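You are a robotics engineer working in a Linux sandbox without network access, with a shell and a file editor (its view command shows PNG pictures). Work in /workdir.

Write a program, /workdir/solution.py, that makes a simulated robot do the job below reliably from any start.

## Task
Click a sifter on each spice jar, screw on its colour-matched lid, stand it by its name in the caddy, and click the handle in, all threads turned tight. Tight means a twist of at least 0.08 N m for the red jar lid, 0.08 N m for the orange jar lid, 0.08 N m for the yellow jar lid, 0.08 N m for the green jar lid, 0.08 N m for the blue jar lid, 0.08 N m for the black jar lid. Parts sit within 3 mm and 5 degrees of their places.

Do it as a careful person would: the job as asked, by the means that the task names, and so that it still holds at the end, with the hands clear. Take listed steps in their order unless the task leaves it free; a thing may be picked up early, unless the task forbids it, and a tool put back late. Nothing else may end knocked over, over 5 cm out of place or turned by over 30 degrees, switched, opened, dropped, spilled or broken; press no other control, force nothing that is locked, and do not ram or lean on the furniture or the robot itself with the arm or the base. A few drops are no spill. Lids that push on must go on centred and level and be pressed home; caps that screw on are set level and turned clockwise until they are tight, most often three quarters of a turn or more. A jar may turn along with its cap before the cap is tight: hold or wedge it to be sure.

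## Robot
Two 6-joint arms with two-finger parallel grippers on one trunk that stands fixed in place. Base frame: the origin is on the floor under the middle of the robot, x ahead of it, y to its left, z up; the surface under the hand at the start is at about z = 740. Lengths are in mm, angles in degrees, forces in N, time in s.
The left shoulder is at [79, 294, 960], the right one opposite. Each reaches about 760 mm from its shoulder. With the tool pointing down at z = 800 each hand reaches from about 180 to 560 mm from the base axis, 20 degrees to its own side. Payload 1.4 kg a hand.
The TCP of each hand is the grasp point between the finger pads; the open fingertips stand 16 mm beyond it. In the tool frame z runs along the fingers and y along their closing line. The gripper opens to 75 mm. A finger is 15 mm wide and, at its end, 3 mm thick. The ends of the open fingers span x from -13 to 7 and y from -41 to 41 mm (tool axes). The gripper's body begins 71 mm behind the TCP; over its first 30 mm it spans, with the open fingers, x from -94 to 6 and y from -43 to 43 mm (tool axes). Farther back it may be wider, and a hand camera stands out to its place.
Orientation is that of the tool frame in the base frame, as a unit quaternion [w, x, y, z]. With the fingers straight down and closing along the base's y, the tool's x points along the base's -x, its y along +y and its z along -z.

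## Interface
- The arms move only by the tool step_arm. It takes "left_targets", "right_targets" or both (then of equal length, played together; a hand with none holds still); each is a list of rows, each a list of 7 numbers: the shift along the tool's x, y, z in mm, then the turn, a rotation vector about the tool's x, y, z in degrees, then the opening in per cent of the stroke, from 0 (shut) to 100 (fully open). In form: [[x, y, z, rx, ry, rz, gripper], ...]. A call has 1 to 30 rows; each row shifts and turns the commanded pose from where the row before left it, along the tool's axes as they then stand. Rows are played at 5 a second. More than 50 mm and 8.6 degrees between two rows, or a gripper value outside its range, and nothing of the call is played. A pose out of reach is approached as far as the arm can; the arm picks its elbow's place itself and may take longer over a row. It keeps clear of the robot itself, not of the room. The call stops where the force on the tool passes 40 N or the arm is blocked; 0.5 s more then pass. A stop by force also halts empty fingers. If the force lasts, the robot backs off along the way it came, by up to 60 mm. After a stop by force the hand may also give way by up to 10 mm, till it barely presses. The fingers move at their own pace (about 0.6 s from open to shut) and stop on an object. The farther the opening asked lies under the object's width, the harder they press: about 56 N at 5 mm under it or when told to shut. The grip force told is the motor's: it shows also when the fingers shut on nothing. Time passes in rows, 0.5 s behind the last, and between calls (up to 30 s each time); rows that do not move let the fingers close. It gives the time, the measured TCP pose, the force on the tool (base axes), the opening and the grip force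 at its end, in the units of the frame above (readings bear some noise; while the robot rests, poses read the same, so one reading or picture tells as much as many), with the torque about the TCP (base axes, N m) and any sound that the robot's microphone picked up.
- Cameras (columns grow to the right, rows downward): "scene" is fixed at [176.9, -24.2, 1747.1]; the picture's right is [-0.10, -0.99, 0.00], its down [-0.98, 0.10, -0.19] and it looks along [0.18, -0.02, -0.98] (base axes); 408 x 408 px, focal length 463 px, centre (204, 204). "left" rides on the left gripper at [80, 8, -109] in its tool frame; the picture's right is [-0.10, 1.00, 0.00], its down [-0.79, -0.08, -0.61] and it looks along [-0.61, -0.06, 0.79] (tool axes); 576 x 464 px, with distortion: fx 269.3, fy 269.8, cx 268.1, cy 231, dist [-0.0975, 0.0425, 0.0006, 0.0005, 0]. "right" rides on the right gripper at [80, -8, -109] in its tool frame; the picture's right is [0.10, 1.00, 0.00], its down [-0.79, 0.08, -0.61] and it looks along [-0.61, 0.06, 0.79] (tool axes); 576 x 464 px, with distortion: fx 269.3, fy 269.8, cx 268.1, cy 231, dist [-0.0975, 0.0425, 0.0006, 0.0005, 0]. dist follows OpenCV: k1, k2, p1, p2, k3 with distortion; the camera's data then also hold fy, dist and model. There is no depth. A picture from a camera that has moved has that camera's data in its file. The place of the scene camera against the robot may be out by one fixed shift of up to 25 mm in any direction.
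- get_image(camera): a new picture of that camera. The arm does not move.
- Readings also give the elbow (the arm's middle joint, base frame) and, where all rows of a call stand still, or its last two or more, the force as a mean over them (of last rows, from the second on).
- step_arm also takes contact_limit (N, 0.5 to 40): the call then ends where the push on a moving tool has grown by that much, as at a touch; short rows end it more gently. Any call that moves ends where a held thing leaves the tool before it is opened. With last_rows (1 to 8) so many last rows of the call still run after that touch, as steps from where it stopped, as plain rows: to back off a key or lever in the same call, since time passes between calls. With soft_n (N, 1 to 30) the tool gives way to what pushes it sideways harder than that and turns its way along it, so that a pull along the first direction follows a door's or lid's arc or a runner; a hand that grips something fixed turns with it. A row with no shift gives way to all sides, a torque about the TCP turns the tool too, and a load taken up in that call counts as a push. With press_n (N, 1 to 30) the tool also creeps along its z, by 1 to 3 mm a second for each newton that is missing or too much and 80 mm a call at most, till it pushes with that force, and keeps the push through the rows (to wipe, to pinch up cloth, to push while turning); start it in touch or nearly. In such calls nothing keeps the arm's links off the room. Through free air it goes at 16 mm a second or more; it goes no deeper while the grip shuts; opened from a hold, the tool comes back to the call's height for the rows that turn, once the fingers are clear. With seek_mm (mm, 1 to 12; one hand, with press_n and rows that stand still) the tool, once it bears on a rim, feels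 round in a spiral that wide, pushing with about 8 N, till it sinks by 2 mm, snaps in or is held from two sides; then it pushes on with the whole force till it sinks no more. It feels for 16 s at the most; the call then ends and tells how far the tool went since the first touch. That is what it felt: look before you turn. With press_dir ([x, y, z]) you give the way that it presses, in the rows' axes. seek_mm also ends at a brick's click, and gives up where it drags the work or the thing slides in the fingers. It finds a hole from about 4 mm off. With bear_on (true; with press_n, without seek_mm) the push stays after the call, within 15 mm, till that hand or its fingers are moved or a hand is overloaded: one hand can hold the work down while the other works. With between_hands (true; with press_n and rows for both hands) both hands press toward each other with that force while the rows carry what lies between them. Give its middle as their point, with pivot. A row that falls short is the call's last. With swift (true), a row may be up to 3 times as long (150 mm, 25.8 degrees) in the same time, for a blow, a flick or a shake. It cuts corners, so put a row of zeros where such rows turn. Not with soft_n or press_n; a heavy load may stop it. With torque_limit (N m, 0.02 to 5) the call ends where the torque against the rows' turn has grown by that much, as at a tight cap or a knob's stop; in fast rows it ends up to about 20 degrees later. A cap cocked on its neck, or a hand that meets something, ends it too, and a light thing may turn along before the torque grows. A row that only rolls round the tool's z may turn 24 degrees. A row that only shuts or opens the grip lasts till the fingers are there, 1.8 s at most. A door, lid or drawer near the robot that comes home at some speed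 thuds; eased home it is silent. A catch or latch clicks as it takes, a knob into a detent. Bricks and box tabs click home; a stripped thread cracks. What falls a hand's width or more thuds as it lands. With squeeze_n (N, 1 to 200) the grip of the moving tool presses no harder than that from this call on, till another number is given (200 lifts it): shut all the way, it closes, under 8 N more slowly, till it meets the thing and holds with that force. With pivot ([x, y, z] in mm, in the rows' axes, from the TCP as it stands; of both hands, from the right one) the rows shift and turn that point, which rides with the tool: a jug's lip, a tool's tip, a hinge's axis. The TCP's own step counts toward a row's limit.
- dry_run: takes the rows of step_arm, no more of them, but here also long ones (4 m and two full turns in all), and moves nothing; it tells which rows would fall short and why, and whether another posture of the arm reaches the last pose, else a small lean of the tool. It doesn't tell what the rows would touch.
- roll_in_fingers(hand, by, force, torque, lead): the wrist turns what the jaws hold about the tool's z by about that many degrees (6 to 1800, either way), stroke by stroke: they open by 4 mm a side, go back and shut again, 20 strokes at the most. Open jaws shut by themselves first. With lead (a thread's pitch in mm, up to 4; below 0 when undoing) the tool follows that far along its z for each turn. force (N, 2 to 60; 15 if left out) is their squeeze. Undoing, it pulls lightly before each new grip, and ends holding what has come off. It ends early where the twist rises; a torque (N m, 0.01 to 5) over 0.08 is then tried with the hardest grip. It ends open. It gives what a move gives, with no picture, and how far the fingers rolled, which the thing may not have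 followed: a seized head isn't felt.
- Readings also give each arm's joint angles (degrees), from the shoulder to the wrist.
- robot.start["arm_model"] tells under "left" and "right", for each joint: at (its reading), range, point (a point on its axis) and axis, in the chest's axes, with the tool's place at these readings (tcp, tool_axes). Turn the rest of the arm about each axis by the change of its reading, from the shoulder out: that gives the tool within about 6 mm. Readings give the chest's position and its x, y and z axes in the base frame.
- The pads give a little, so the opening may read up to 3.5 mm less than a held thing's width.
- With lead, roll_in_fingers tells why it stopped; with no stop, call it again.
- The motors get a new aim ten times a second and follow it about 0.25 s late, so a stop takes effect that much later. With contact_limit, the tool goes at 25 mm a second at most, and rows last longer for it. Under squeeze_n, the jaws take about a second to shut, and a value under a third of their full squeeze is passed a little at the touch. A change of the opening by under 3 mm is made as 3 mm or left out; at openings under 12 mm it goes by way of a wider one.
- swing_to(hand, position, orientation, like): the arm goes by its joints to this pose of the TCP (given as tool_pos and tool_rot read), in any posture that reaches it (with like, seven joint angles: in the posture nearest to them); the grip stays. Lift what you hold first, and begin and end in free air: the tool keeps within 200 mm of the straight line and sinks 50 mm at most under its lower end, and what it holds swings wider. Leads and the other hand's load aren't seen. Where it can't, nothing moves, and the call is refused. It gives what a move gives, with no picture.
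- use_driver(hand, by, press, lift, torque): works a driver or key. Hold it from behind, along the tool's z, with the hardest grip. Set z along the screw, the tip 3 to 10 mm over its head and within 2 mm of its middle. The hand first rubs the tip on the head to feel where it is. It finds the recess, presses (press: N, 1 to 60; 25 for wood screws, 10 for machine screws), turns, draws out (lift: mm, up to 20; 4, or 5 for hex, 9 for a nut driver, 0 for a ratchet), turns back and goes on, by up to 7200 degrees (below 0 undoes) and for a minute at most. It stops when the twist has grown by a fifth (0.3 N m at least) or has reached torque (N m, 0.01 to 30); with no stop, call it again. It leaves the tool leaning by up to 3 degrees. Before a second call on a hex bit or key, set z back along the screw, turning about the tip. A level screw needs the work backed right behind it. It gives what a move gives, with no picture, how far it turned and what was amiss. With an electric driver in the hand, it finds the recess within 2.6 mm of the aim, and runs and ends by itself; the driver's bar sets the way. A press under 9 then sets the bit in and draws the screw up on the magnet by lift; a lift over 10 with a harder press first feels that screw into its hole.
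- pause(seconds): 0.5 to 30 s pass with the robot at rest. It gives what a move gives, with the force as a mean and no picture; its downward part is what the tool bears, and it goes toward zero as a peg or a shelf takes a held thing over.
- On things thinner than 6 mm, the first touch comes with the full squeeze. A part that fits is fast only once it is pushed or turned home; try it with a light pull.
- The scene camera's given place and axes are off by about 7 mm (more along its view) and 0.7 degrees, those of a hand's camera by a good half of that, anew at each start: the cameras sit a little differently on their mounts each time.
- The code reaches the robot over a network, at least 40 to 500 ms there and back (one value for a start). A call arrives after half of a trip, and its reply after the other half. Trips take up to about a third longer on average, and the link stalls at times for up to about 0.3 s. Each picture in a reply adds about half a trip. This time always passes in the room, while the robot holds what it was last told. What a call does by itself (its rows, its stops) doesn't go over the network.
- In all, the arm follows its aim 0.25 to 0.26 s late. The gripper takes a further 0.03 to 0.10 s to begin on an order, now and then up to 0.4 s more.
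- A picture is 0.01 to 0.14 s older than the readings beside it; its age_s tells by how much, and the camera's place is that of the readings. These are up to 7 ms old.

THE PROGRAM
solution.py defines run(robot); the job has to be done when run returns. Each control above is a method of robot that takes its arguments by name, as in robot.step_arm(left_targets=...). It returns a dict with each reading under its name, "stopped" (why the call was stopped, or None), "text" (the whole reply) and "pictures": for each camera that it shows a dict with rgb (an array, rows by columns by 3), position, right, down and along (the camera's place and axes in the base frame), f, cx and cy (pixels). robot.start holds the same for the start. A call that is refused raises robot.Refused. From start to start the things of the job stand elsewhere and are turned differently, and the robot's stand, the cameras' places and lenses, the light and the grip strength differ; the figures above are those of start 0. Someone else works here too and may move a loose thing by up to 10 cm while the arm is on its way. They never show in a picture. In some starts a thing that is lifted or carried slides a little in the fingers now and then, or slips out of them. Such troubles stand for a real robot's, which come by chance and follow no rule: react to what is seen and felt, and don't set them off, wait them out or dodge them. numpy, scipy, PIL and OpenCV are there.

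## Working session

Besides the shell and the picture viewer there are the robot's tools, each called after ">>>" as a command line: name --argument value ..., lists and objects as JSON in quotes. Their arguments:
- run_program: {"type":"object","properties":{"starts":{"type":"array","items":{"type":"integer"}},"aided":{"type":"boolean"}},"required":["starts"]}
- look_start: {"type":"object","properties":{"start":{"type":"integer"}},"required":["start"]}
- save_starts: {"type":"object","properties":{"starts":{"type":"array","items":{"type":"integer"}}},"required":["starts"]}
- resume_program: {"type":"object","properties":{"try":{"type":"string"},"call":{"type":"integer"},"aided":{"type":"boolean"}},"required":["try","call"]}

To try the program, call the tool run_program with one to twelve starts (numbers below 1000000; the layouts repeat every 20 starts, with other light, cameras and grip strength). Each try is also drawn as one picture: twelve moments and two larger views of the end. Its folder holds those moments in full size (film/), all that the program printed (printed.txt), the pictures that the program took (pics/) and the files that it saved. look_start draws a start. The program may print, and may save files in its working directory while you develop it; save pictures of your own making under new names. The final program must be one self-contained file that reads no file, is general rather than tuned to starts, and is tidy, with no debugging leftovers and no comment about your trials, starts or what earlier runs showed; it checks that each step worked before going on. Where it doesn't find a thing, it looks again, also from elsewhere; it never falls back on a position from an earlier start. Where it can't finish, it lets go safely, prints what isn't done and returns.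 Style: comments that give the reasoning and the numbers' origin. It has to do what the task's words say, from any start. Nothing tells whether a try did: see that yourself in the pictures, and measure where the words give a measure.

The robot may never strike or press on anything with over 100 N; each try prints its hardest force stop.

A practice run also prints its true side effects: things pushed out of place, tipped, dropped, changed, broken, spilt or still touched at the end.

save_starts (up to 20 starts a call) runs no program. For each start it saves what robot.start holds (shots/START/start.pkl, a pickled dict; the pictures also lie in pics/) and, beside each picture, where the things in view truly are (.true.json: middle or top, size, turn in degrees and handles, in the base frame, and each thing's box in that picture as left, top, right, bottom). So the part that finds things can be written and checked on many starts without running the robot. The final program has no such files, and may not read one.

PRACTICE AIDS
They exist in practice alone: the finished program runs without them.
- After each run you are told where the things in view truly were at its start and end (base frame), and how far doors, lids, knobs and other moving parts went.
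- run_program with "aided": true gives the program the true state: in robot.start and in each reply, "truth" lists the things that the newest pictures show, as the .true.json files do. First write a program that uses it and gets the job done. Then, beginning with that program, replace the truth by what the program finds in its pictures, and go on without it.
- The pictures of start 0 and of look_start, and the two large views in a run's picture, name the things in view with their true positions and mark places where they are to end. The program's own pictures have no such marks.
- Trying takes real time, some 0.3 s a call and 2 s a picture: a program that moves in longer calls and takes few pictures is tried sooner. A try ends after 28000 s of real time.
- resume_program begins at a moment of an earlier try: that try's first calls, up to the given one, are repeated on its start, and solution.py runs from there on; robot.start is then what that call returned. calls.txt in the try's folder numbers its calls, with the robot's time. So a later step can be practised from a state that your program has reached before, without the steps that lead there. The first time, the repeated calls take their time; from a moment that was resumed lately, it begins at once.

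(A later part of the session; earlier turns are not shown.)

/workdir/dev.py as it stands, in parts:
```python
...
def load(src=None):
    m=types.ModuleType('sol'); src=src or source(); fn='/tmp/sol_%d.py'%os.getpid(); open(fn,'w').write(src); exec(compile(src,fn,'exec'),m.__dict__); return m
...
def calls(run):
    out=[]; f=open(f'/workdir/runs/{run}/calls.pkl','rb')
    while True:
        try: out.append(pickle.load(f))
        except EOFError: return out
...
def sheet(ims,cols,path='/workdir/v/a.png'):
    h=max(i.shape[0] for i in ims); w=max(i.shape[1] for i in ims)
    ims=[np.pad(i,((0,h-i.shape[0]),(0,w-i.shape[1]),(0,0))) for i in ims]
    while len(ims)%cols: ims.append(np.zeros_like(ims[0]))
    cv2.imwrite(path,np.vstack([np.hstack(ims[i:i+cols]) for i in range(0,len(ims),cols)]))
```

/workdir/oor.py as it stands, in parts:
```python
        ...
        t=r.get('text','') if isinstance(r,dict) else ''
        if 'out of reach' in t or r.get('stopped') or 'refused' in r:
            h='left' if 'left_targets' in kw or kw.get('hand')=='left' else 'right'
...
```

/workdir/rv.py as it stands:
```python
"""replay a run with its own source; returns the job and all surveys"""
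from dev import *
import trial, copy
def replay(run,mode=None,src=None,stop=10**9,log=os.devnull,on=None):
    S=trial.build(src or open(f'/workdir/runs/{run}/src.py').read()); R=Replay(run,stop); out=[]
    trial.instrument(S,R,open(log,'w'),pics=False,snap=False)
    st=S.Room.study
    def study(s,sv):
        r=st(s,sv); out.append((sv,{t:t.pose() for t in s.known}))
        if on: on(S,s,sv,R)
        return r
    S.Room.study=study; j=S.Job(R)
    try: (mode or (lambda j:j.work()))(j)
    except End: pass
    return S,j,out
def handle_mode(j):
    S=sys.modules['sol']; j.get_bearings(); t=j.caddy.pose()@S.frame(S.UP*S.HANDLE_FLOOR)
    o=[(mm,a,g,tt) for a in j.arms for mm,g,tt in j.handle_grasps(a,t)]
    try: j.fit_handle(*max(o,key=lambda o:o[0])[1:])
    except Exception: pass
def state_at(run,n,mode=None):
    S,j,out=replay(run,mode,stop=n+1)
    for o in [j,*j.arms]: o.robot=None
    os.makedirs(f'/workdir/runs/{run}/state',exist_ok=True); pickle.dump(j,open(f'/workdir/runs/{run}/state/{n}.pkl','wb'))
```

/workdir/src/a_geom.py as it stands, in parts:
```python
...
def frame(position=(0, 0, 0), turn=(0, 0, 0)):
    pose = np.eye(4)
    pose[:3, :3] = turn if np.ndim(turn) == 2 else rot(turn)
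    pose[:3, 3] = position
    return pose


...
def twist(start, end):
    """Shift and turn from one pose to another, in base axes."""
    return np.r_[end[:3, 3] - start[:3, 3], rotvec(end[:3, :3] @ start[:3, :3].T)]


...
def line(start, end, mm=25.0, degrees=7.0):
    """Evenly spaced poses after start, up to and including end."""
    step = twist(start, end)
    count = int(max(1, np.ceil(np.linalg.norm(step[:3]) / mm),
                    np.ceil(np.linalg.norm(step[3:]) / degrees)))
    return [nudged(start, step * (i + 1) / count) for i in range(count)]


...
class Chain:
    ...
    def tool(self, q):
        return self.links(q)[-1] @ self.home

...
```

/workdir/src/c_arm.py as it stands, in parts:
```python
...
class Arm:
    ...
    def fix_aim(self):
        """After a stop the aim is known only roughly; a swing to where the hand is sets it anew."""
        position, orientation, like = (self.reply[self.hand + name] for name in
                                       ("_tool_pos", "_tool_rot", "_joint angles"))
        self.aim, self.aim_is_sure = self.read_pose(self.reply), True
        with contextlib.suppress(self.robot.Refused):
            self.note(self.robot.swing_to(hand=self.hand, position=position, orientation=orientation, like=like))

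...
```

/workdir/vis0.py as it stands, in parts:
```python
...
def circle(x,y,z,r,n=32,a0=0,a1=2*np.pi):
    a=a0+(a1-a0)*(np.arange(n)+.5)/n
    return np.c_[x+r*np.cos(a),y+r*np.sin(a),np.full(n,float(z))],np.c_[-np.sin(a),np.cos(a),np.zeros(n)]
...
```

```bash
cd /workdir; cat trial.py; cat ed.py
```

```text
"""dev wrapper: logs, annotated pictures, state snapshots"""
import sys; sys.path.insert(0,'/workdir')
import dev, os, pickle, time, traceback, numpy as np, cv2
COL={'paprika':'red','cayenne':'orange','curry':'yellow','thyme':'green','garlic':'blue','pepper':'black'}
def build(src=None):
    S=dev.load(src); sys.modules['sol']=S; return S
class Stop(BaseException): pass
def instrument(S,R,out,pics=True,snap=True):
    def log(*a): print('[%d|%.0f]'%(R.n,R.clock),*a,file=out,flush=True)
    S.print=lambda *a,**k:(log('PRINT',*a),print(*a))
    S.log=log; depth=[0]
    def fmt(x):
        if isinstance(x,S.Arm): return x.hand[0].upper()
        if isinstance(x,(float,np.floating)): return '%.1f'%x
        if isinstance(x,np.ndarray): return str(np.round(x[:3,3] if x.ndim==2 else x,1))
        if isinstance(x,(tuple,list)): return '('+','.join(map(fmt,x))+')'
        return '' if callable(x) or isinstance(x,dict) else str(x)
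    def wrap(cls,name,after=None,before=True):
        if not hasattr(cls,name): return
        f=getattr(cls,name)
        def g(s,*a,**k):
            if before: log(name,*map(fmt,a))
            r=f(s,*a,**k)
            if after: after(s,r,*a)
            return r
        setattr(cls,name,g)
    for n in 'pick set_down shift insert press_home click_sifter put_lid_on turn_lid tighten stand_in_well fit_handle put_back comb_table overview'.split(): wrap(S.Job,n)
    wrap(S.Job,'clasp',lambda s,r,a,t,*_:log('  clasped w=%.1f'%a.width,'local',fmt(t.local())),False)
    def settled(a,r,goal,point,*_): log('  settled',fmt(a.miss(goal,point)),'rot',fmt(S.twist(goal,a.pose())[3:]))
    wrap(S.Arm,'settle',settled,False)
    def bore(a,r,poses,forces,point,*_): log('  bear F=%.0f'%forces[-1],'miss',fmt(a.miss(poses[-1],point)),'z=%.1f'%(S.carry(a.pose(),point)[2]-740),'hd=%.0f'%S.attitude(a.pose())[0],'ft',fmt(a.force),'tq=%.3f'%a.twist,'w=%.1f'%a.width,a.reply.get('heard') or '')
    wrap(S.Arm,'bear',bore,False)
    study=S.Room.study
    def st(s,survey):
        before={t:t.at.copy() for t in s.known}; held={a:(a.held,a.held.local()) for a in s.arms if a.held}; ap={a:a.pose() for a in s.arms}
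        t0=time.process_time(); r=study(s,survey); R.k+=1
        a=next((a for a in s.arms if a.mount[0] in survey.camera_index),None)
        sup=[v for t,v in survey.support.items() if survey.visible[t]>.5]
        msg='  pic %d %s n=%d sup=%.2f'%(R.k,a.hand if a else 'scene',len(sup),np.median(sup) if sup else 0)
        if a: msg+=' dhand '+fmt(S.twist(ap[a],a.pose())[:3])
        for a,(h,l) in held.items(): msg+=' held %.2f d%s'%(survey.support.get(h,0),fmt(S.twist(l,h.local())))
        mv=['%s%s'%(t,fmt(t.at-before[t])) for t in s.known if t in before and t.holder is None and np.linalg.norm(t.at-before[t])>4]
        if mv and R.k>4: msg+=' MOVED '+';'.join(mv)
        new=[str(t) for t in s.known if t not in before]
        if new: msg+=' new %d'%len(new)
        if s.missed: msg+=' MISSED '+','.join(map(str,s.missed))
        log(msg,'cpu %.1f'%(time.process_time()-t0))
        if pics: os.makedirs('ann',exist_ok=True); cv2.imwrite('ann/%03d.jpg'%R.k,dev.draw(S,survey),[cv2.IMWRITE_JPEG_QUALITY,85])
        return r
    S.Room.study=st
    sc=S.Room.sort_colours
    def sort(s):
        b=[t.colour for t in s.jars+s.all_lids]; sc(s)
        if b!=[t.colour for t in s.jars+s.all_lids]: log('RECOLOURED',[(c,str(t),dict(t.votes)) for c,t in zip(b,s.jars+s.all_lids) if c!=t.colour])
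    S.Room.sort_colours=sort
    ns=S.Job.next_step
    def nx(s):
        if snap:
            os.makedirs('state',exist_ok=True); rs=[(o,o.robot) for o in [s,*s.arms]]
            for o,_ in rs: o.robot=None
            pickle.dump(s,open('state/%d.pkl'%R.n,'wb'))
            for o,r in rs: o.robot=r
        t0=time.process_time(); r=ns(s); log('--- next (plan %.1fs)'%(time.process_time()-t0)); return r
    S.Job.next_step=nx
    return log
def run(robot,mode=None):
    open('src.py','w').write(dev.source())
    S=build(); R=dev.Recorder(robot); log=instrument(S,R,open('log.txt','w'))
    try:
        if mode: mode(S,R,int(os.getcwd().split('start')[-1].split('_')[0]))
        else: S.run(R)
    except Stop: log('STOP')
    except Exception: log(traceback.format_exc()); print(traceback.format_exc()[-400:])
    log('END')
def restore(S,R,run,n):
    j=pickle.load(open(f'/workdir/runs/{run}/state/{n}.pkl','rb'))
    for o in [j,*j.arms]: o.robot=R
    return j
def sub(f,a,b,n=1):
    f='/workdir/src/'+[x for x in __import__('os').listdir('/workdir/src') if x.startswith(f)][0]
    s=open(f).read(); assert a in s,(f,a); assert n!=1 or s.count(a)==1,(f,a,'not unique'); open(f,'w').write(s.replace(a,b))
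def between(f,a,b,new):
    """replace from the start of a up to (not including) b; b=None: to the end"""
    f='/workdir/src/'+[x for x in __import__('os').listdir('/workdir/src') if x.startswith(f)][0]
    s=open(f).read(); assert s.count(a)==1,(f,a); i=s.index(a); j=len(s) if b is None else s.index(b,i+1); open(f,'w').write(s[:i]+new+s[j:])
```

```bash
cd /workdir && cp -r src src_bak_0820 && grep -n "slipped\|MOVED\|has been moved" runs/020_start*/log.txt | cut -c1-220 | head -60; cat t8.py; cat t10.py; sed -n 1,12p runs/020_start60/calls.txt | cut -c1-400
```

```text
runs/020_start60/log.txt:9:[16|43]   pic 7 right n=16 sup=1.00 dhand [-6.1 -2.9 -0.6] MOVED caddy[ 4.2  1.3 -0. ];stand[ 3.8  1.4 -0. ];green jar[ 4.7  1.2 -0. ];blue jar[4.7 1.2 0. ];black jar[ 5.1  1.1 -0. ];red jar[4.
runs/020_start60/log.txt:168:[251|468]   pic 53 left n=1 sup=0.96 dhand [ 0.6  0.9 -0.3] MOVED blue lid[-3.4 -3.6 -0. ] cpu 0.1
runs/020_start60/log.txt:242:[359|693]   pic 65 scene n=12 sup=0.87 MOVED black jar[ 4.6 -2.   0. ] cpu 0.3
runs/020_start60/log.txt:272:[401|784]   pic 69 right n=3 sup=0.98 dhand [-0.1 -0.6 -0.1] MOVED yellow jar[-4.8  3.7 -0. ] cpu 0.4
runs/020_start61/log.txt:435:[640|1449]   pic 114 scene n=9 sup=0.81 MOVED green jar[-3.2 -6.7 -0. ] cpu 0.3
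runs/020_start62/log.txt:38:[55|124]   pic 19 scene n=21 sup=0.95 MOVED sifter[43.6 29.  -0. ] cpu 0.7
runs/020_start62/log.txt:184:[266|496]   pic 56 scene n=14 sup=0.92 MOVED yellow jar[-1.5 -4.9  0. ] cpu 0.4
runs/020_start62/log.txt:246:[337|670]   pic 72 right n=5 sup=0.88 dhand [-0.3 -0.1  0.3] MOVED yellow jar[-10.5  -0.5   0. ] cpu 0.5
runs/020_start63/log.txt:9:[16|43]   pic 7 right n=14 sup=0.99 dhand [ 0.8 -0.5 -0.3] MOVED caddy[ 6.   2.1 -0. ];stand[ 5.4  2.4 -0. ];green jar[ 6.7  2.4 -0. ];blue jar[6.6 2.2 0. ];black jar[7.2 1.7 0. ];red jar[ 6.9 
runs/020_start63/log.txt:42:[59|137]   pic 20 scene n=21 sup=0.94 MOVED black jar[ 15.5 -69.8   0. ] cpu 0.7
runs/020_start64/log.txt:9:[16|43]   pic 7 right n=14 sup=1.00 dhand [-9.7  0.1 -1.8] MOVED caddy[ 5.8 -1.2  0. ];stand[ 6.  -1.3  0. ];green jar[ 5.8 -1.3  0. ];blue jar[ 5.7 -1.3  0. ];black jar[ 5.7 -1.5  0. ];red jar
runs/020_start64/log.txt:222:[340|636]   pic 63 right n=4 sup=0.96 dhand [ 0.5  0.8 -0.2] MOVED green jar[-4.1 -0.5 -0. ] cpu 0.2
runs/020_start64/log.txt:480:[768|1475]   pic 124 left n=6 sup=0.25 dhand [-0.  0.  0.] held 0.95 d[ 0.6  0.1 -0.7 -0.   0.2  0. ] MOVED black jar[  1.  -44.7   0. ] MISSED orange jar,yellow jar,red jar cpu 0.7
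runs/020_start64/log.txt:487:[776|1492]   pic 127 scene n=9 sup=0.83 MOVED black jar[-1.8 43.1 -0. ] cpu 0.4
runs/020_start64/log.txt:610:[1026|1943]   pic 169 scene n=9 sup=0.79 MOVED black jar[-6.2  6.9  0. ] cpu 0.2
runs/020_start64/log.txt:675:[1155|2167]   pic 191 right n=2 sup=0.93 dhand [ 0.4 -0.2 -0.3] MOVED orange jar[10.1  9.   0. ] cpu 0.2
runs/020_start64/log.txt:676:[1155|2167] PRINT Setback: the orange jar has been moved.
runs/020_start64/log.txt:706:[1202|2240]   pic 204 scene n=9 sup=0.79 MOVED orange jar[-1.8  4.3  0. ] cpu 0.2
runs/020_start64/log.txt:710:[1204|2247]   pic 205 right n=2 sup=0.95 dhand [ 0.3 -0.2 -0. ] MOVED orange jar[ 2.  11.8  0. ] cpu 0.3
runs/020_start64/log.txt:746:[1280|2373]   pic 217 scene n=9 sup=0.80 MOVED orange jar[ 3.7 -4.7 -0. ] cpu 0.2
runs/020_start64/log.txt:834:[1447|2644]   pic 249 right n=2 sup=0.94 dhand [-0.2 -0.1 -0.1] MOVED yellow jar[ 4.5 12.2  0. ] cpu 0.3
runs/020_start64/log.txt:835:[1447|2644] PRINT Setback: the yellow jar has been moved.
runs/020_start64/log.txt:862:[1487|2706]   pic 261 scene n=8 sup=0.73 MOVED yellow jar[ 10.8 -11.1  -0. ] cpu 0.3
runs/020_start64/log.txt:885:[1520|2766]   pic 268 left n=3 sup=0.57 dhand [-0.2  0.1 -0.5] held 0.57 d[-1.  15.   7.3 -6.9  1.3  1.2] MOVED stand[-4.   7.5  0.1] cpu 0.5
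runs/020_start64/log.txt:886:[1522|2768]   pic 269 left n=4 sup=0.37 dhand [-0. -0. -0.] held 0.56 d[-0.1 -0.8  0.5  0.4  0.4 -0.3] MOVED stand[ 14.7 -10.4  -0. ] cpu 0.4
runs/020_start64/log.txt:887:[1522|2768] PRINT Setback: the stand has been moved.
runs/020_start64/log.txt:916:[1536|2782]   pic 275 left n=2 sup=0.78 dhand [0. 0. 0.] held 0.71 d[-0.1  0.9 -0.8 -0.4 -0.2  0.2] MOVED stand[-9.6  1.1  0. ] cpu 0.4
runs/020_start64/log.txt:983:[1678|3069]   pic 298 left n=3 sup=0.62 dhand [ 0.2 -0.1  0.3] held 0.62 d[ 0.4 -0.  -0.2  0.1  0.2  0. ] MOVED stand[-3.4  4.3 -0. ] cpu 0.4
runs/020_start65/log.txt:9:[16|41]   pic 7 right n=12 sup=1.00 dhand [-5.   0.5 -1.4] MOVED green jar[4.  1.1 0. ];blue jar[3.9 1.  0. ];black jar[4.  0.9 0. ];red jar[4.  0.9 0. ] cpu 0.5
runs/020_start65/log.txt:301:[442|849]   pic 75 right n=5 sup=0.93 dhand [-0.4 -0.4 -0.1] MOVED blue jar[  0.3 -11.9  -0. ] cpu 0.6
runs/020_start65/log.txt:313:[455|874]   pic 77 scene n=11 sup=0.86 MOVED blue jar[-3.8 -4.5  0. ] cpu 0.2
runs/020_start65/log.txt:436:[627|1188]   pic 98 right n=3 sup=0.94 dhand [-0.1 -0.5  0.1] MOVED red jar[-1.4 15.5  0. ] cpu 0.4
runs/020_start65/log.txt:437:[627|1188] PRINT Setback: the red jar has been moved.
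runs/020_start66/log.txt:9:[16|43]   pic 7 right n=16 sup=0.99 dhand [-7.1  5.7  0.2] MOVED caddy[7.8 0.6 0. ];stand[ 7.1  1.1 -0. ];green jar[8.8 1.  0. ];blue jar[ 9. -0.  0.];black jar[ 9.1  0.3 -0. ];red jar[ 8.6  0.
runs/020_start66/log.txt:33:[51|110]   pic 18 scene n=21 sup=0.95 MOVED orange jar[-55.1 -27.    0. ] cpu 0.8
runs/020_start66/log.txt:202:[295|591]   pic 59 right n=3 sup=0.96 dhand [-0.2  0.3 -0.4] MOVED black jar[-3.4 -2.4 -0. ] cpu 0.5
runs/020_start67/log.txt:9:[16|46]   pic 7 right n=14 sup=0.98 dhand [15.8  9.4  0.8] MOVED caddy[ 0.3 -4.6 -0. ];stand[ 0.5 -4.6  0. ];green jar[ 0.1 -4.1  0. ];black jar[ 0.1 -4.2 -0. ];red jar[ 0.1 -4.3  0. ];orange j
runs/020_start67/log.txt:10:[18|48]   pic 8 right n=9 sup=0.95 dhand [-2.6  2.2 -0.6] MOVED green jar[-3.8 -1.3  0. ];black jar[-4.9 -2.  -0. ];red jar[-4.1 -2.  -0. ];orange jar[-5.2 -0.4  0. ] cpu 0.3
runs/020_start67/log.txt:134:[202|455]   pic 67 right n=1 sup=1.00 dhand [-0.1  0.1 -0.2] MOVED sifter[  8.6 -10.6  -0. ] cpu 0.4
runs/020_start67/log.txt:135:[202|455] PRINT Setback: the sifter has been moved.
runs/020_start68/log.txt:9:[16|46]   pic 7 right n=15 sup=1.00 dhand [-3.7  6.6 -0.1] MOVED caddy[10.4  1.6 -0. ];stand[ 9.7  1.9 -0. ];green jar[11.1  2.   0. ];blue jar[10.4  2.1 -0. ];black jar[11.3  1.5 -0. ];red jar
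runs/020_start68/log.txt:23:[36|90]   pic 13 scene n=21 sup=0.95 MOVED caddy[ 5.7 -0.8  0. ];stand[ 5.5 -0.8 -0. ];green jar[ 5.8 -0.8  0. ];blue jar[ 5.8 -1.   0. ];black jar[ 6.  -1.1 -0. ];orange jar[ 5.8 -1.  -0. ];y
runs/020_start68/log.txt:244:[352|748]   pic 65 left n=3 sup=0.94 dhand [ 0.1  1.4 -0.7] MOVED red lid[-79.9 -18.8  -0. ] cpu 0.4
runs/020_start68/log.txt:245:[352|748] PRINT Setback: the red lid has been moved.
runs/020_start68/log.txt:419:[626|1316]   pic 108 scene n=9 sup=0.84 MOVED blue jar[-16.3 -12.5   0. ] cpu 0.3
runs/020_start68/log.txt:429:[638|1345]   pic 110 scene n=9 sup=0.83 MOVED blue jar[-63.8  32.1   0. ] cpu 0.3
runs/020_start69/log.txt:220:[330|596]   pic 65 scene n=13 sup=0.94 MOVED green jar[-0.2  9.9  0. ] cpu 0.5
runs/020_start69/log.txt:238:[353|638]   pic 68 left n=2 sup=0.91 dhand [-0.3  0.8 -0.5] MOVED green jar[-15.    5.3   0. ] cpu 0.4
runs/020_start69/log.txt:239:[353|638] PRINT Setback: the green jar has been moved.
runs/020_start70/log.txt:465:[732|1650]   pic 143 scene n=8 sup=0.83 MOVED black jar[-2.8 -5.4 -0. ] cpu 0.3
runs/020_start70/log.txt:525:[842|1876]   pic 168 scene n=8 sup=0.77 MOVED blue jar[-11.9 -14.3   0. ] cpu 0.6
runs/020_start70/log.txt:607:[986|2177]   pic 198 left n=2 sup=0.93 dhand [-0.8 -0.3 -0.2] MOVED orange jar[-4.1 -0.4 -0. ] cpu 0.3
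runs/020_start71/log.txt:9:[16|47]   pic 7 right n=15 sup=1.00 dhand [ 1.5 11.4  0.4] MOVED caddy[ 6.8 -1.9  0. ];stand[ 6.6 -1.9  0. ];green jar[ 7. -2. -0.];blue jar[ 7.1 -2.   0. ];black jar[ 7.2 -2.2 -0. ];red jar[ 7
runs/020_start71/log.txt:35:[50|120]   pic 18 right n=4 sup=0.95 dhand [ 0.1 -0.3  0. ] MOVED green jar[  5.6 -75.4  -0. ] cpu 0.5
runs/020_start71/log.txt:36:[50|120] PRINT Setback: the green jar has been moved.
"""collect joint-level data of all follow() calls by replaying"""
from rv import *
run=sys.argv[1]
src=open(f'runs/{run}/src.py').read()
S=trial.build(src); R=Replay(run); trial.instrument(S,R,open(os.devnull,'w'),pics=False,snap=False)
D=[]
fo=S.Arm.follow
def follow(a,path,rest=0):
    q0=a.q.copy(); fr=a.friction.copy(); dr=a.droop.copy(); import inspect
    who=inspect.stack()[1].function
    way,past=fo(a,path,rest)
    aim=a.chain.solve(a.aim)
    D.append(dict(n=R.n,hand=a.hand,who=who,q0=q0,goal=path[-1],q=a.q.copy(),aim=aim,fr=fr,dr=dr,held=a.held.kind if a.held else None,lift=a.lift,eff=a.effort(a.q),grav=a.chain.gravity(a.q),way=way,path=np.array(path),
      unit=a.chain.torques(a.q,S.UP,S.carry(a.chain.tool(a.q),a.lift_point)),force=a.force.copy(),fast=bool(a.held and a.held.fast)))
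    return way,past
S.Arm.follow=follow
try: S.Job(R).work()
except End: pass
except Exception as e: print('EXC',e)
pickle.dump(D,open(f'/tmp/j_{run}.pkl','wb')); print(run,len(D),R.n,len(R.c))
import pickle,glob,numpy as np,dev,cv2,sys
S=dev.load()
FR=np.array([.25,.8,.52,.38,.38,.4])
ims=[]
for s in (60,61,64,68,70,71):
    D=pickle.load(open(f'/tmp/j_020_start{s}.pkl','rb'))
    for hand in ('right','left'):
        ch=S.Chain(hand); im=np.full((200,900,3),255,np.uint8); cv2.line(im,(0,100),(900,100),(0,0,0))
        N=max(d['n'] for d in D)
        for d in D:
            if d['hand']!=hand or d['aim'] is None or abs(d['force']).max()>6 or d['who']!='glide': continue
            exp=d['q']+d['way']*FR+S.GIVE*d['eff']
            t=S.twist(ch.tool(exp),ch.tool(d['aim']))
            for v,c in zip(t[:3],((0,0,255),(0,160,0),(255,0,0))): cv2.circle(im,(int(d['n']*890/N),int(100-v*7)),2,c,-1)
        for n in range(0,N,100): cv2.putText(im,str(n),(int(n*890/N),195),0,.35,(0,0,0))
        cv2.putText(im,f'{s} {hand}',(5,15),0,.5,(0,0,0)); ims.append(im)
dev.sheet(ims,2)
1 4.0 s step_arm
2 8.5 s step_arm
3 8.6 s get_image
4 17.2 s step_arm
5 17.3 s get_image
6 20.1 s step_arm
7 20.2 s get_image
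8 23.0 s step_arm
9 23.1 s get_image
10 27.6 s step_arm
11 27.8 s get_image
12 33.4 s step_arm
```

```bash
cd /workdir && cat dev.py; cat rv.py; cat sim.py; cat simall.sh; ls runs/020_start60 | head -20
```

```text
"""development helpers: build, record, replay, draw"""
import glob, pickle, json, os, sys, time, types
import numpy as np, cv2
np.set_printoptions(precision=2,suppress=True,linewidth=200)
def source(): return ''.join(open(f).read() for f in sorted(glob.glob('/workdir/src/*.py')))
def load(src=None):
    m=types.ModuleType('sol'); src=src or source(); fn='/tmp/sol_%d.py'%os.getpid(); open(fn,'w').write(src); exec(compile(src,fn,'exec'),m.__dict__); return m
def strip(r):
    r=dict(r); r['pictures']={c:{k:v for k,v in p.items() if k!='rgb'} for c,p in r.get('pictures',{}).items()}; return r
class Recorder:
    def __init__(s,robot):
        s._r=robot; s.Refused=robot.Refused; s.start=robot.start; s.n=0; s.k=0; s.clock=0; s.f=open('calls.pkl','wb'); pickle.dump(('start',{},strip(robot.start)),s.f); s.truth=robot.start.get('truth')
    def __getattr__(s,name):
        def call(**kw):
            s.n+=1
            try: r=getattr(s._r,name)(**kw)
            except s.Refused as e:
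                pickle.dump((name,kw,{'refused':str(e)}),s.f); s.f.flush(); raise
            pickle.dump((name,kw,strip(r)),s.f); s.f.flush(); s.truth=r.get('truth') or s.truth; s.clock=r.get('clock',s.clock); return r
        return call
def calls(run):
    out=[]; f=open(f'/workdir/runs/{run}/calls.pkl','rb')
    while True:
        try: out.append(pickle.load(f))
        except EOFError: return out
def pic_files(run):
    fs=sorted(glob.glob(f'/workdir/runs/{run}/pics/*.png'),key=lambda f:int(os.path.basename(f).split('_')[0])); return [f for f in fs if not os.path.basename(f).startswith('000_')]
def with_rgb(run,k,r):
    r=dict(r); r['pictures']={c:dict(p,rgb=cv2.imread(f'/workdir/runs/{run}/pics/000_{c}.png' if k<0 else pic_files(run)[k])[:,:,::-1].copy()) for c,p in r['pictures'].items()}; return r
class End(BaseException): pass
class Replay:
    class Refused(Exception): pass
    def __init__(s,run,stop=10**9):
        s.run=run; s.c=calls(run); s.n=0; s.stop=stop; s.kk=-1; s.k=0; s.clock=0; s.start=with_rgb(run,-1,s.c[0][2]); s.truth=s.start.get('truth')
    def __getattr__(s,name):
        def call(**kw):
            s.n+=1
            if s.n>=min(len(s.c),s.stop) or s.c[s.n][0]!=name: raise End(s.n)
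            r=s.c[s.n][2]
            if 'refused' in r: raise s.Refused(r['refused'])
            s.truth=r.get('truth') or s.truth
            s.kk+=name=='get_image'; s.clock=r.get('clock',s.clock)
            return with_rgb(s.run,s.kk,r)
        return call
def draw(S,survey,k=2):
    v=survey.view; im=v.rgb[:,:,::-1].copy(); cs,_=cv2.findContours(v.hidden,cv2.RETR_LIST,cv2.CHAIN_APPROX_SIMPLE); cv2.drawContours(im,cs,-1,(255,0,255),1)
    im=cv2.resize(im,None,fx=k,fy=k,interpolation=cv2.INTER_CUBIC)
    for t in [S.Trace(v,th,survey.things) for th in survey.things if th.rough is not None]:
        if len(t)<12: continue
        o,ok=t.edges(v,2); px=v.project(t.points())
        for p,g in zip(px,ok&(abs(o)<.9)): cv2.circle(im,tuple(int(x) for x in ((p+.5)*k-.5)*16),int(8*k),(0,255,0) if g else (0,0,255),-1,cv2.LINE_AA,4)
        cv2.putText(im,'%.2f'%survey.support.get(t.thing,0),tuple(int(x) for x in px.mean(0)*k),0,.2*k,(255,0,0),1,cv2.LINE_AA)
    return im
def sheet(ims,cols,path='/workdir/v/a.png'):
    h=max(i.shape[0] for i in ims); w=max(i.shape[1] for i in ims)
    ims=[np.pad(i,((0,h-i.shape[0]),(0,w-i.shape[1]),(0,0))) for i in ims]
    while len(ims)%cols: ims.append(np.zeros_like(ims[0]))
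    cv2.imwrite(path,np.vstack([np.hstack(ims[i:i+cols]) for i in range(0,len(ims),cols)]))
"""replay a run with its own source; returns the job and all surveys"""
from dev import *
import trial, copy
def replay(run,mode=None,src=None,stop=10**9,log=os.devnull,on=None):
    S=trial.build(src or open(f'/workdir/runs/{run}/src.py').read()); R=Replay(run,stop); out=[]
    trial.instrument(S,R,open(log,'w'),pics=False,snap=False)
    st=S.Room.study
    def study(s,sv):
        r=st(s,sv); out.append((sv,{t:t.pose() for t in s.known}))
        if on: on(S,s,sv,R)
        return r
    S.Room.study=study; j=S.Job(R)
    try: (mode or (lambda j:j.work()))(j)
    except End: pass
    return S,j,out
def handle_mode(j):
    S=sys.modules['sol']; j.get_bearings(); t=j.caddy.pose()@S.frame(S.UP*S.HANDLE_FLOOR)
    o=[(mm,a,g,tt) for a in j.arms for mm,g,tt in j.handle_grasps(a,t)]
    try: j.fit_handle(*max(o,key=lambda o:o[0])[1:])
    except Exception: pass
def state_at(run,n,mode=None):
    S,j,out=replay(run,mode,stop=n+1)
    for o in [j,*j.arms]: o.robot=None
    os.makedirs(f'/workdir/runs/{run}/state',exist_ok=True); pickle.dump(j,open(f'/workdir/runs/{run}/state/{n}.pkl','wb'))
"""offline planner test: perfect arms, no pictures"""
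from dev import *
S=load(); globals().update({k:v for k,v in S.__dict__.items() if not k.startswith('__')})
L=pickle.load(open('layouts.pkl','rb'))
class Seen:
    def sees(s,t): return True
def send(a,aims,rest=0,**o):
    a.rows=getattr(a,'rows',0)+len(aims)+rest+3
    if aims: a.set_angles(a.target if a.lift<0 else aims[-1]-GIVE*a.effort(aims[-1])); 
    if not a.held: a.width=a.opening*.75
    a.heard='snap'
def follow(a,path,rest=0):
    a.rows=getattr(a,'rows',0)+len(path)+rest+3
    if path: a.set_angles(path[-1])
    if not a.held: a.width=a.opening*.75
    return np.zeros(6),np.zeros(6)
def bear(a,poses,forces,point,rest=0):
    a.lift_point=point; a.lift=-forces[-1]; follow(a,a.angles_along(poses),rest); a.heard='snap'
Arm.send=send; Arm.follow=follow; Arm.bear=bear
class J(Job):
    def look(s,a): s.pics+=1; return Seen()
    def look_from_above(s): return type('x',(),{'view':type('y',(),{})})
    def map_table(s,v): s.bare=s.bare0
    def clasp(s,a,t):
        g=a.grip; a.grip=lambda *k,**o:None; a.send=lambda *k,**o:None; a.width=width_of(t)-1.5; a.opening=0; Job.clasp(s,a,t); del a.grip,a.send
    def turn_lid(s,a,jar,span):
        lid=a.held; jar.turned=480; s.log+='/%d'%(span[1]-span[0]); a.glide([s.aimed(a,lid.at,h) for h in np.arange(span[1],span[0],-7)]); jar.fast=True; s.let_go(a,40)
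    def pick(s,a,t,p,h): s.log+=' %s%s%s%d'%(a.hand[0].upper(),(t.colour or '')[:3],t.kind[0],p); Job.pick(s,a,t,p,h)
    def set_down(s,a,p,h): s.log+='>(%d,%d)'%tuple(p[:2]); Job.set_down(s,a,p,h)
    def fit_handle(s,a,grip,seat):
        f=grip[:3,2]; s.log+=' HANDLE %s tilt %d az %d'%(a.hand,np.degrees(np.arccos(-f[2])),bearing(f)); Job.fit_handle(s,a,grip,seat)
def make(s,items):
    st=pickle.load(open(f'shots/{s}/start.pkl','rb')); j=J(type('r',(),{'start':st,'Refused':KeyError})); j.log=''; j.pics=0
    for k,c,p,yaw in items: next(t for t in j.things if t.kind==k and t.colour==c and t.rough is None).stand(*p,yaw)
    for t in j.things:
        if t.rough is None:
            free=np.min([gap_to(o,GRID) for o in j.known],0); d=np.linalg.norm(GRID-([300,-60] if t.kind=='sifter' else [290,200]),axis=-1)+1000*(free<45); t.stand(*GRID[np.unravel_index(d.argmin(),d.shape)])
    m=np.zeros(GRID.shape[:2],np.uint8); pts=[t.at[:2] for t in j.known]; lo=min(t.at[0] for t in j.sifters); pts.append(np.array([lo+20,min(t.at[1] for t in j.jars)-30]))
    cv2.fillConvexPoly(m,cv2.convexHull(np.array([(p-GRID[0,0])[::-1]/CELL for p in pts],np.int32)),1); j.bare0=m>0
    return j
def ordered(log):
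    import re; seq=[{'s':0,'l':1,'j':2}[re.match(r'[LR](?:[a-z]{3})?([slj])-?\d',w).group(1)] for w in log.split('HANDLE')[0].split() if '>' not in w]
    return seq==sorted(seq)
if __name__=='__main__':
  for s in map(int,sys.argv[1:]):
    j=make(s,L[s]); t=time.time()
    try: j.work()
    except StopIteration: pass
    print(s,'%.0fs'%(time.time()-t),'robot %.0fs'%(sum(a.rows for a in j.arms)/5),'pics',j.pics,'DONE' if j.handle.fast else 'LEFT %s'%[str(x) for x in j.jars if x.holder is None],'' if ordered(j.log) else 'ORDER',j.log,flush=True)
export OMP_NUM_THREADS=1; python sim.py 0 1 2 3 4 5 6 7 8 9 > /tmp/s1.txt 2>&1 & python sim.py 10 11 12 13 14 15 16 17 18 19 > /tmp/s2.txt 2>&1; wait; cat /tmp/s1.txt /tmp/s2.txt | cut -c1-${1:-420}
ann
calls.pkl
calls.txt
film
film.png
log.txt
pics
printed.txt
solution.py
src.py
state
```

```bash
cd /workdir && for r in 63 65 68 70; do grep -n "slipped" runs/020_start$r/log.txt | head -3; grep -i "thud\|slip\|fell" runs/020_start$r/printed.txt | head -3; done; python - <<'E'
import dev,numpy as np
for r in (63,65,68,70):
    C=dev.calls(f'020_start{r}')
    for i,(n,kw,rep) in enumerate(C):
        if rep.get('stopped') and ('slip' in rep['stopped'] or 'left' in rep['stopped'] or 'held' in rep['stopped']):
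            h='left' if 'left_targets' in kw else 'right'
            print(r,i,rep['stopped'][:90],rep[h+'_tool_pos'],rep.get('heard'),len(kw[h+'_targets']), C[i-1][2].get(h+'_tool_pos'))
C=dev.calls('020_start60'); print(C[5][1]); print(C[4][2]['text'])
E
```

```text
63 55 stopped in row 7 (right hand): the held thing left the tool; the commanded pose is now the [618.8, -237.0, 896.1] None 30 [615.1, -236.6, 793.3]
65 617 stopped in row 7 (right hand): the held thing left the tool; the commanded pose is now the [402.6, -333.4, 929.0] None 26 [399.1, -332.1, 821.2]
68 32 stopped in row 6 (right hand): the held thing left the tool; the commanded pose is now the [579.1, -349.4, 882.7] None 24 [577.8, -349.5, 793.5]
68 634 stopped in row 11 (left hand): the held thing left the tool; the commanded pose is now the [488.4, -57.9, 881.9] None 14 [366.8, -12.7, 825.7]
70 992 stopped in row 15 (left hand): the held thing left the tool; the commanded pose is now the [518.0, -84.7, 880.8] None 15 [443.0, -173.8, 823.7]
{'camera': 'left'}
clock: 17.2
left_tool_pos: [314.6, 98.6, 956.8]
left_tool_rot: [0.049, 0.043, 0.998, -0.007]
left_ft_force: [0.8, -0.3, 0.4]
left_torque: [-0.02, 0.04, -0.01]
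left_grip_width: 74.9
left_grip_force: 0.1
left_joint angles: [35.6, 15.1, 0.0, 92.0, 67.8, 92.4, 30.6]
left_elbow: [132.1, 248.0, 1215.0]
right_tool_pos: [197.5, -480.0, 997.9]
right_tool_rot: [-0.005, 0.422, 0.907, -0.006]
right_ft_force: [0.3, -0.2, 0.7]
right_torque: [0.0, -0.04, -0.01]
right_grip_width: 74.9
right_grip_force: 0.1
right_joint angles: [-51.6, -0.2, 0.0, 100.7, 79.6, 90.8, -1.8]
right_elbow: [72.1, -315.1, 1224.0]
left joints allow a turn about the tool's z of: [160.0, -90.0]
chest position: [0.0, -0.0, 960.1]
chest axes: [[1.0, 0.0, 0.0], [0.0, 1.0, 0.0], [0.0, 0.0, 1.0]]
```

```bash
cd /workdir && cat > t11.py <<'E'
import dev,numpy as np,sys
S=dev.load()
def rp(rep,h):
    w,x,y,z=rep[h+'_tool_rot']; s=np.linalg.norm([x,y,z]); return S.frame(rep[h+'_tool_pos'],np.degrees(2*np.arctan2(s,w))*np.array([x,y,z])/s)
def run(C,h,f):
    pose=rp(C[0][2],h); out=[]
    for n,kw,rep in C[1:]:
        if 'refused' in rep: continue
        if n=='step_arm' and h+'_targets' in kw:
            if rep['stopped']: break
            for r in kw[h+'_targets']:
                pose=pose@f(np.array(r[:6]))
            if np.abs(rep[h+'_ft_force']).max()<5: out.append(S.twist(pose,rp(rep,h)))
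        if n=='swing_to' and kw['hand']==h: break
    return np.array(out)
F={'exact':lambda r:S.frame(r[:3],r[3:]),
 'r.1':lambda r:S.frame(r[:3].round(1),r[3:].round(1)),
 'r.01':lambda r:S.frame(r[:3].round(2),r[3:].round(2)),
 'rot first':lambda r:S.frame(S.rot(r[3:])@r[:3],r[3:]),
 'euler':lambda r:S.frame(r[:3],S.rot([r[3],0,0])@S.rot([0,r[4],0])@S.rot([0,0,r[5]])),
 'small0':lambda r:S.frame(r[:3]*(np.linalg.norm(r[:3])>.05),r[3:]*(np.linalg.norm(r[3:])>.05)),
}
for s in (60,61,64,71):
    C=dev.calls(f'020_start{s}')
    for h in ('right','left'):
        print(s,h,end=': ')
        for k,f in F.items():
            o=run(C,h,f); m=o[-30:].mean(0); print(k,'n%d %.1f/%.2f'%(len(o),np.linalg.norm(m[:3]),np.linalg.norm(m[3:])),end=' | ')
        print()
E
python t11.py
```

```text
60 right: exact n365 5.4/0.36 | r.1 n365 25.9/7.70 | r.01 n365 4.5/0.32 | rot first n365 615.5/0.36 | euler n365 24.8/9.81 | small0 n365 6.2/0.59 | 
60 left: exact n105 2.0/0.52 | r.1 n105 2.7/1.10 | r.01 n105 1.4/0.36 | rot first n105 445.9/0.52 | euler n105 17.4/8.67 | small0 n105 1.6/0.24 | 
61 right: exact n396 7.4/0.69 | r.1 n396 21.1/9.04 | r.01 n396 7.4/0.71 | rot first n396 770.4/0.69 | euler n396 44.0/8.07 | small0 n396 8.0/1.94 | 
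61 left: exact n120 3.5/0.44 | r.1 n120 2.5/2.12 | r.01 n120 3.0/0.30 | rot first n120 449.7/0.44 | euler n120 20.6/11.16 | small0 n120 3.7/0.30 | 
64 right: exact n891 9.5/1.42 | r.1 n891 28.1/24.64 | r.01 n891 8.2/0.33 | rot first n891 1681.3/1.42 | euler n891 63.2/20.75 | small0 n891 24.6/12.31 | 
64 left: exact n115 3.2/0.85 | r.1 n115 10.2/2.22 | r.01 n115 2.8/0.56 | rot first n115 495.6/0.85 | euler n115 36.4/10.90 | small0 n115 5.2/2.15 | 
71 right: exact n346 3.5/0.55 | r.1 n346 11.0/7.86 | r.01 n346 2.6/0.42 | rot first n346 620.5/0.55 | euler n346 47.4/11.20 | small0 n346 3.1/0.69 | 
71 left: exact n136 2.1/0.49 | r.1 n136 2.4/1.69 | r.01 n136 2.1/0.36 | rot first n136 502.5/0.49 | euler n136 8.1/4.67 | small0 n136 2.6/0.31 | 
```

```bash
cd /workdir && cat >> t11.py <<'E'
print()
F={}
for p in (1,2,9):
    for a in (2,3,9): F[f'p{p}a{a}']=lambda r,p=p,a=a:S.frame(r[:3].round(p),r[3:].round(a))
res={k:[] for k in F}
for s in range(60,72):
    C=dev.calls(f'020_start{s}')
    for k,f in F.items():
        o=run(C,'right',f)
        if len(o)>200: res[k].append(o[-60:].mean(0)-o[5:65].mean(0))
for k,v in res.items(): v=np.array(v); print(k,len(v),np.sqrt((v**2).mean(0)))
print(np.array(res['p2a2'])); print(np.array(res['p1a2']))
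E
sed -i 's/^for s in (60,61,64,71):/for s in ():/' t11.py; python t11.py
```

```text
p1a2 5 [1.9  1.35 4.45 0.32 0.64 0.07]
p1a3 5 [2.49 1.44 4.48 0.46 0.96 0.33]
p1a9 5 [2.51 1.45 4.46 0.45 0.99 0.32]
p2a2 5 [4.02 4.97 5.84 0.32 0.64 0.07]
p2a3 5 [4.62 5.28 5.99 0.46 0.96 0.33]
p2a9 5 [4.64 5.28 5.97 0.45 0.99 0.32]
p9a2 5 [3.95 5.04 6.   0.32 0.64 0.07]
p9a3 5 [4.55 5.35 6.12 0.46 0.96 0.33]
p9a9 5 [4.58 5.36 6.1  0.45 0.99 0.32]
[[ -3.69   1.63  -3.62  -0.11   0.29   0.03]
 [ -3.67  -4.11  -1.57  -0.39   0.23  -0.01]
 [ -5.22   6.98  -2.48  -0.1    0.21   0.14]
 [ -4.41  -7.38 -10.7   -0.4    1.29   0.06]
 [ -2.68  -0.79  -5.86  -0.43   0.49   0.02]]
[[-0.57 -0.83 -1.88 -0.11  0.29  0.03]
 [-1.1  -1.89 -2.36 -0.39  0.23 -0.01]
 [-1.39  0.28 -3.2  -0.1   0.21  0.14]
 [-3.61 -1.93 -7.47 -0.4   1.29  0.06]
 [-1.28 -1.   -4.87 -0.43  0.49  0.02]]
```

```bash
cd /workdir && ls /tmp/j_* && cat > t12.py <<'E'
import pickle,glob,numpy as np,dev,cv2,sys
S=dev.load()
FR=np.array([.25,.7,.52,.38,.38,.4])
def rp(rep,h):
    w,x,y,z=rep[h+'_tool_rot']; s=np.linalg.norm([x,y,z]); return S.frame(rep[h+'_tool_pos'],np.degrees(2*np.arctan2(s,w))*np.array([x,y,z])/s)
def aims(C,h,f):
    pose=rp(C[0][2],h); out={}
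    for i,(n,kw,rep) in enumerate(C):
        if i==0 or 'refused' in rep: continue
        if n=='step_arm' and h+'_targets' in kw:
            if rep['stopped'] or 'out of reach' in rep['text']: pose=rp(rep,h); continue
            for r in kw[h+'_targets']: pose=pose@f(np.array(r[:6]))
        if n=='swing_to' and kw['hand']==h: pose=rp({h+'_tool_rot':kw['orientation'],h+'_tool_pos':kw['position']},h)
        out[i]=pose
    return out
f=lambda r:S.frame([round(x,1) for x in r[:3]],[round(x,2) for x in r[3:]])
ims=[]
for s in (60,61,64,68,70,71):
    D=pickle.load(open(f'/tmp/j_020_start{s}.pkl','rb')); C=dev.calls(f'020_start{s}')
    for hand in ('right','left'):
        A=aims(C,hand,f)
        ch=S.Chain(hand); im=np.full((200,900,3),255,np.uint8); cv2.line(im,(0,100),(900,100),(0,0,0))
        N=max(d['n'] for d in D)
        for d in D:
            if d['hand']!=hand or d['aim'] is None or abs(d['force']).max()>6 or d['who']!='glide' or d['n'] not in A: continue
            exp=d['q']+d['way']*FR+S.GIVE*d['eff']
            t=S.twist(ch.tool(exp),A[d['n']])
            for v,c in zip(t[:3],((0,0,255),(0,160,0),(255,0,0))): cv2.circle(im,(int(d['n']*890/N),int(100-v*7)),2,c,-1)
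        for n in range(0,N,100): cv2.putText(im,str(n),(int(n*890/N),195),0,.35,(0,0,0))
        cv2.putText(im,f'{s} {hand}',(5,15),0,.5,(0,0,0)); ims.append(im)
dev.sheet(ims,2)
E
python t12.py
```

```text
/tmp/j_020_start60.pkl
/tmp/j_020_start61.pkl
/tmp/j_020_start62.pkl
/tmp/j_020_start64.pkl
/tmp/j_020_start65.pkl
/tmp/j_020_start68.pkl
/tmp/j_020_start70.pkl
/tmp/j_020_start71.pkl
```

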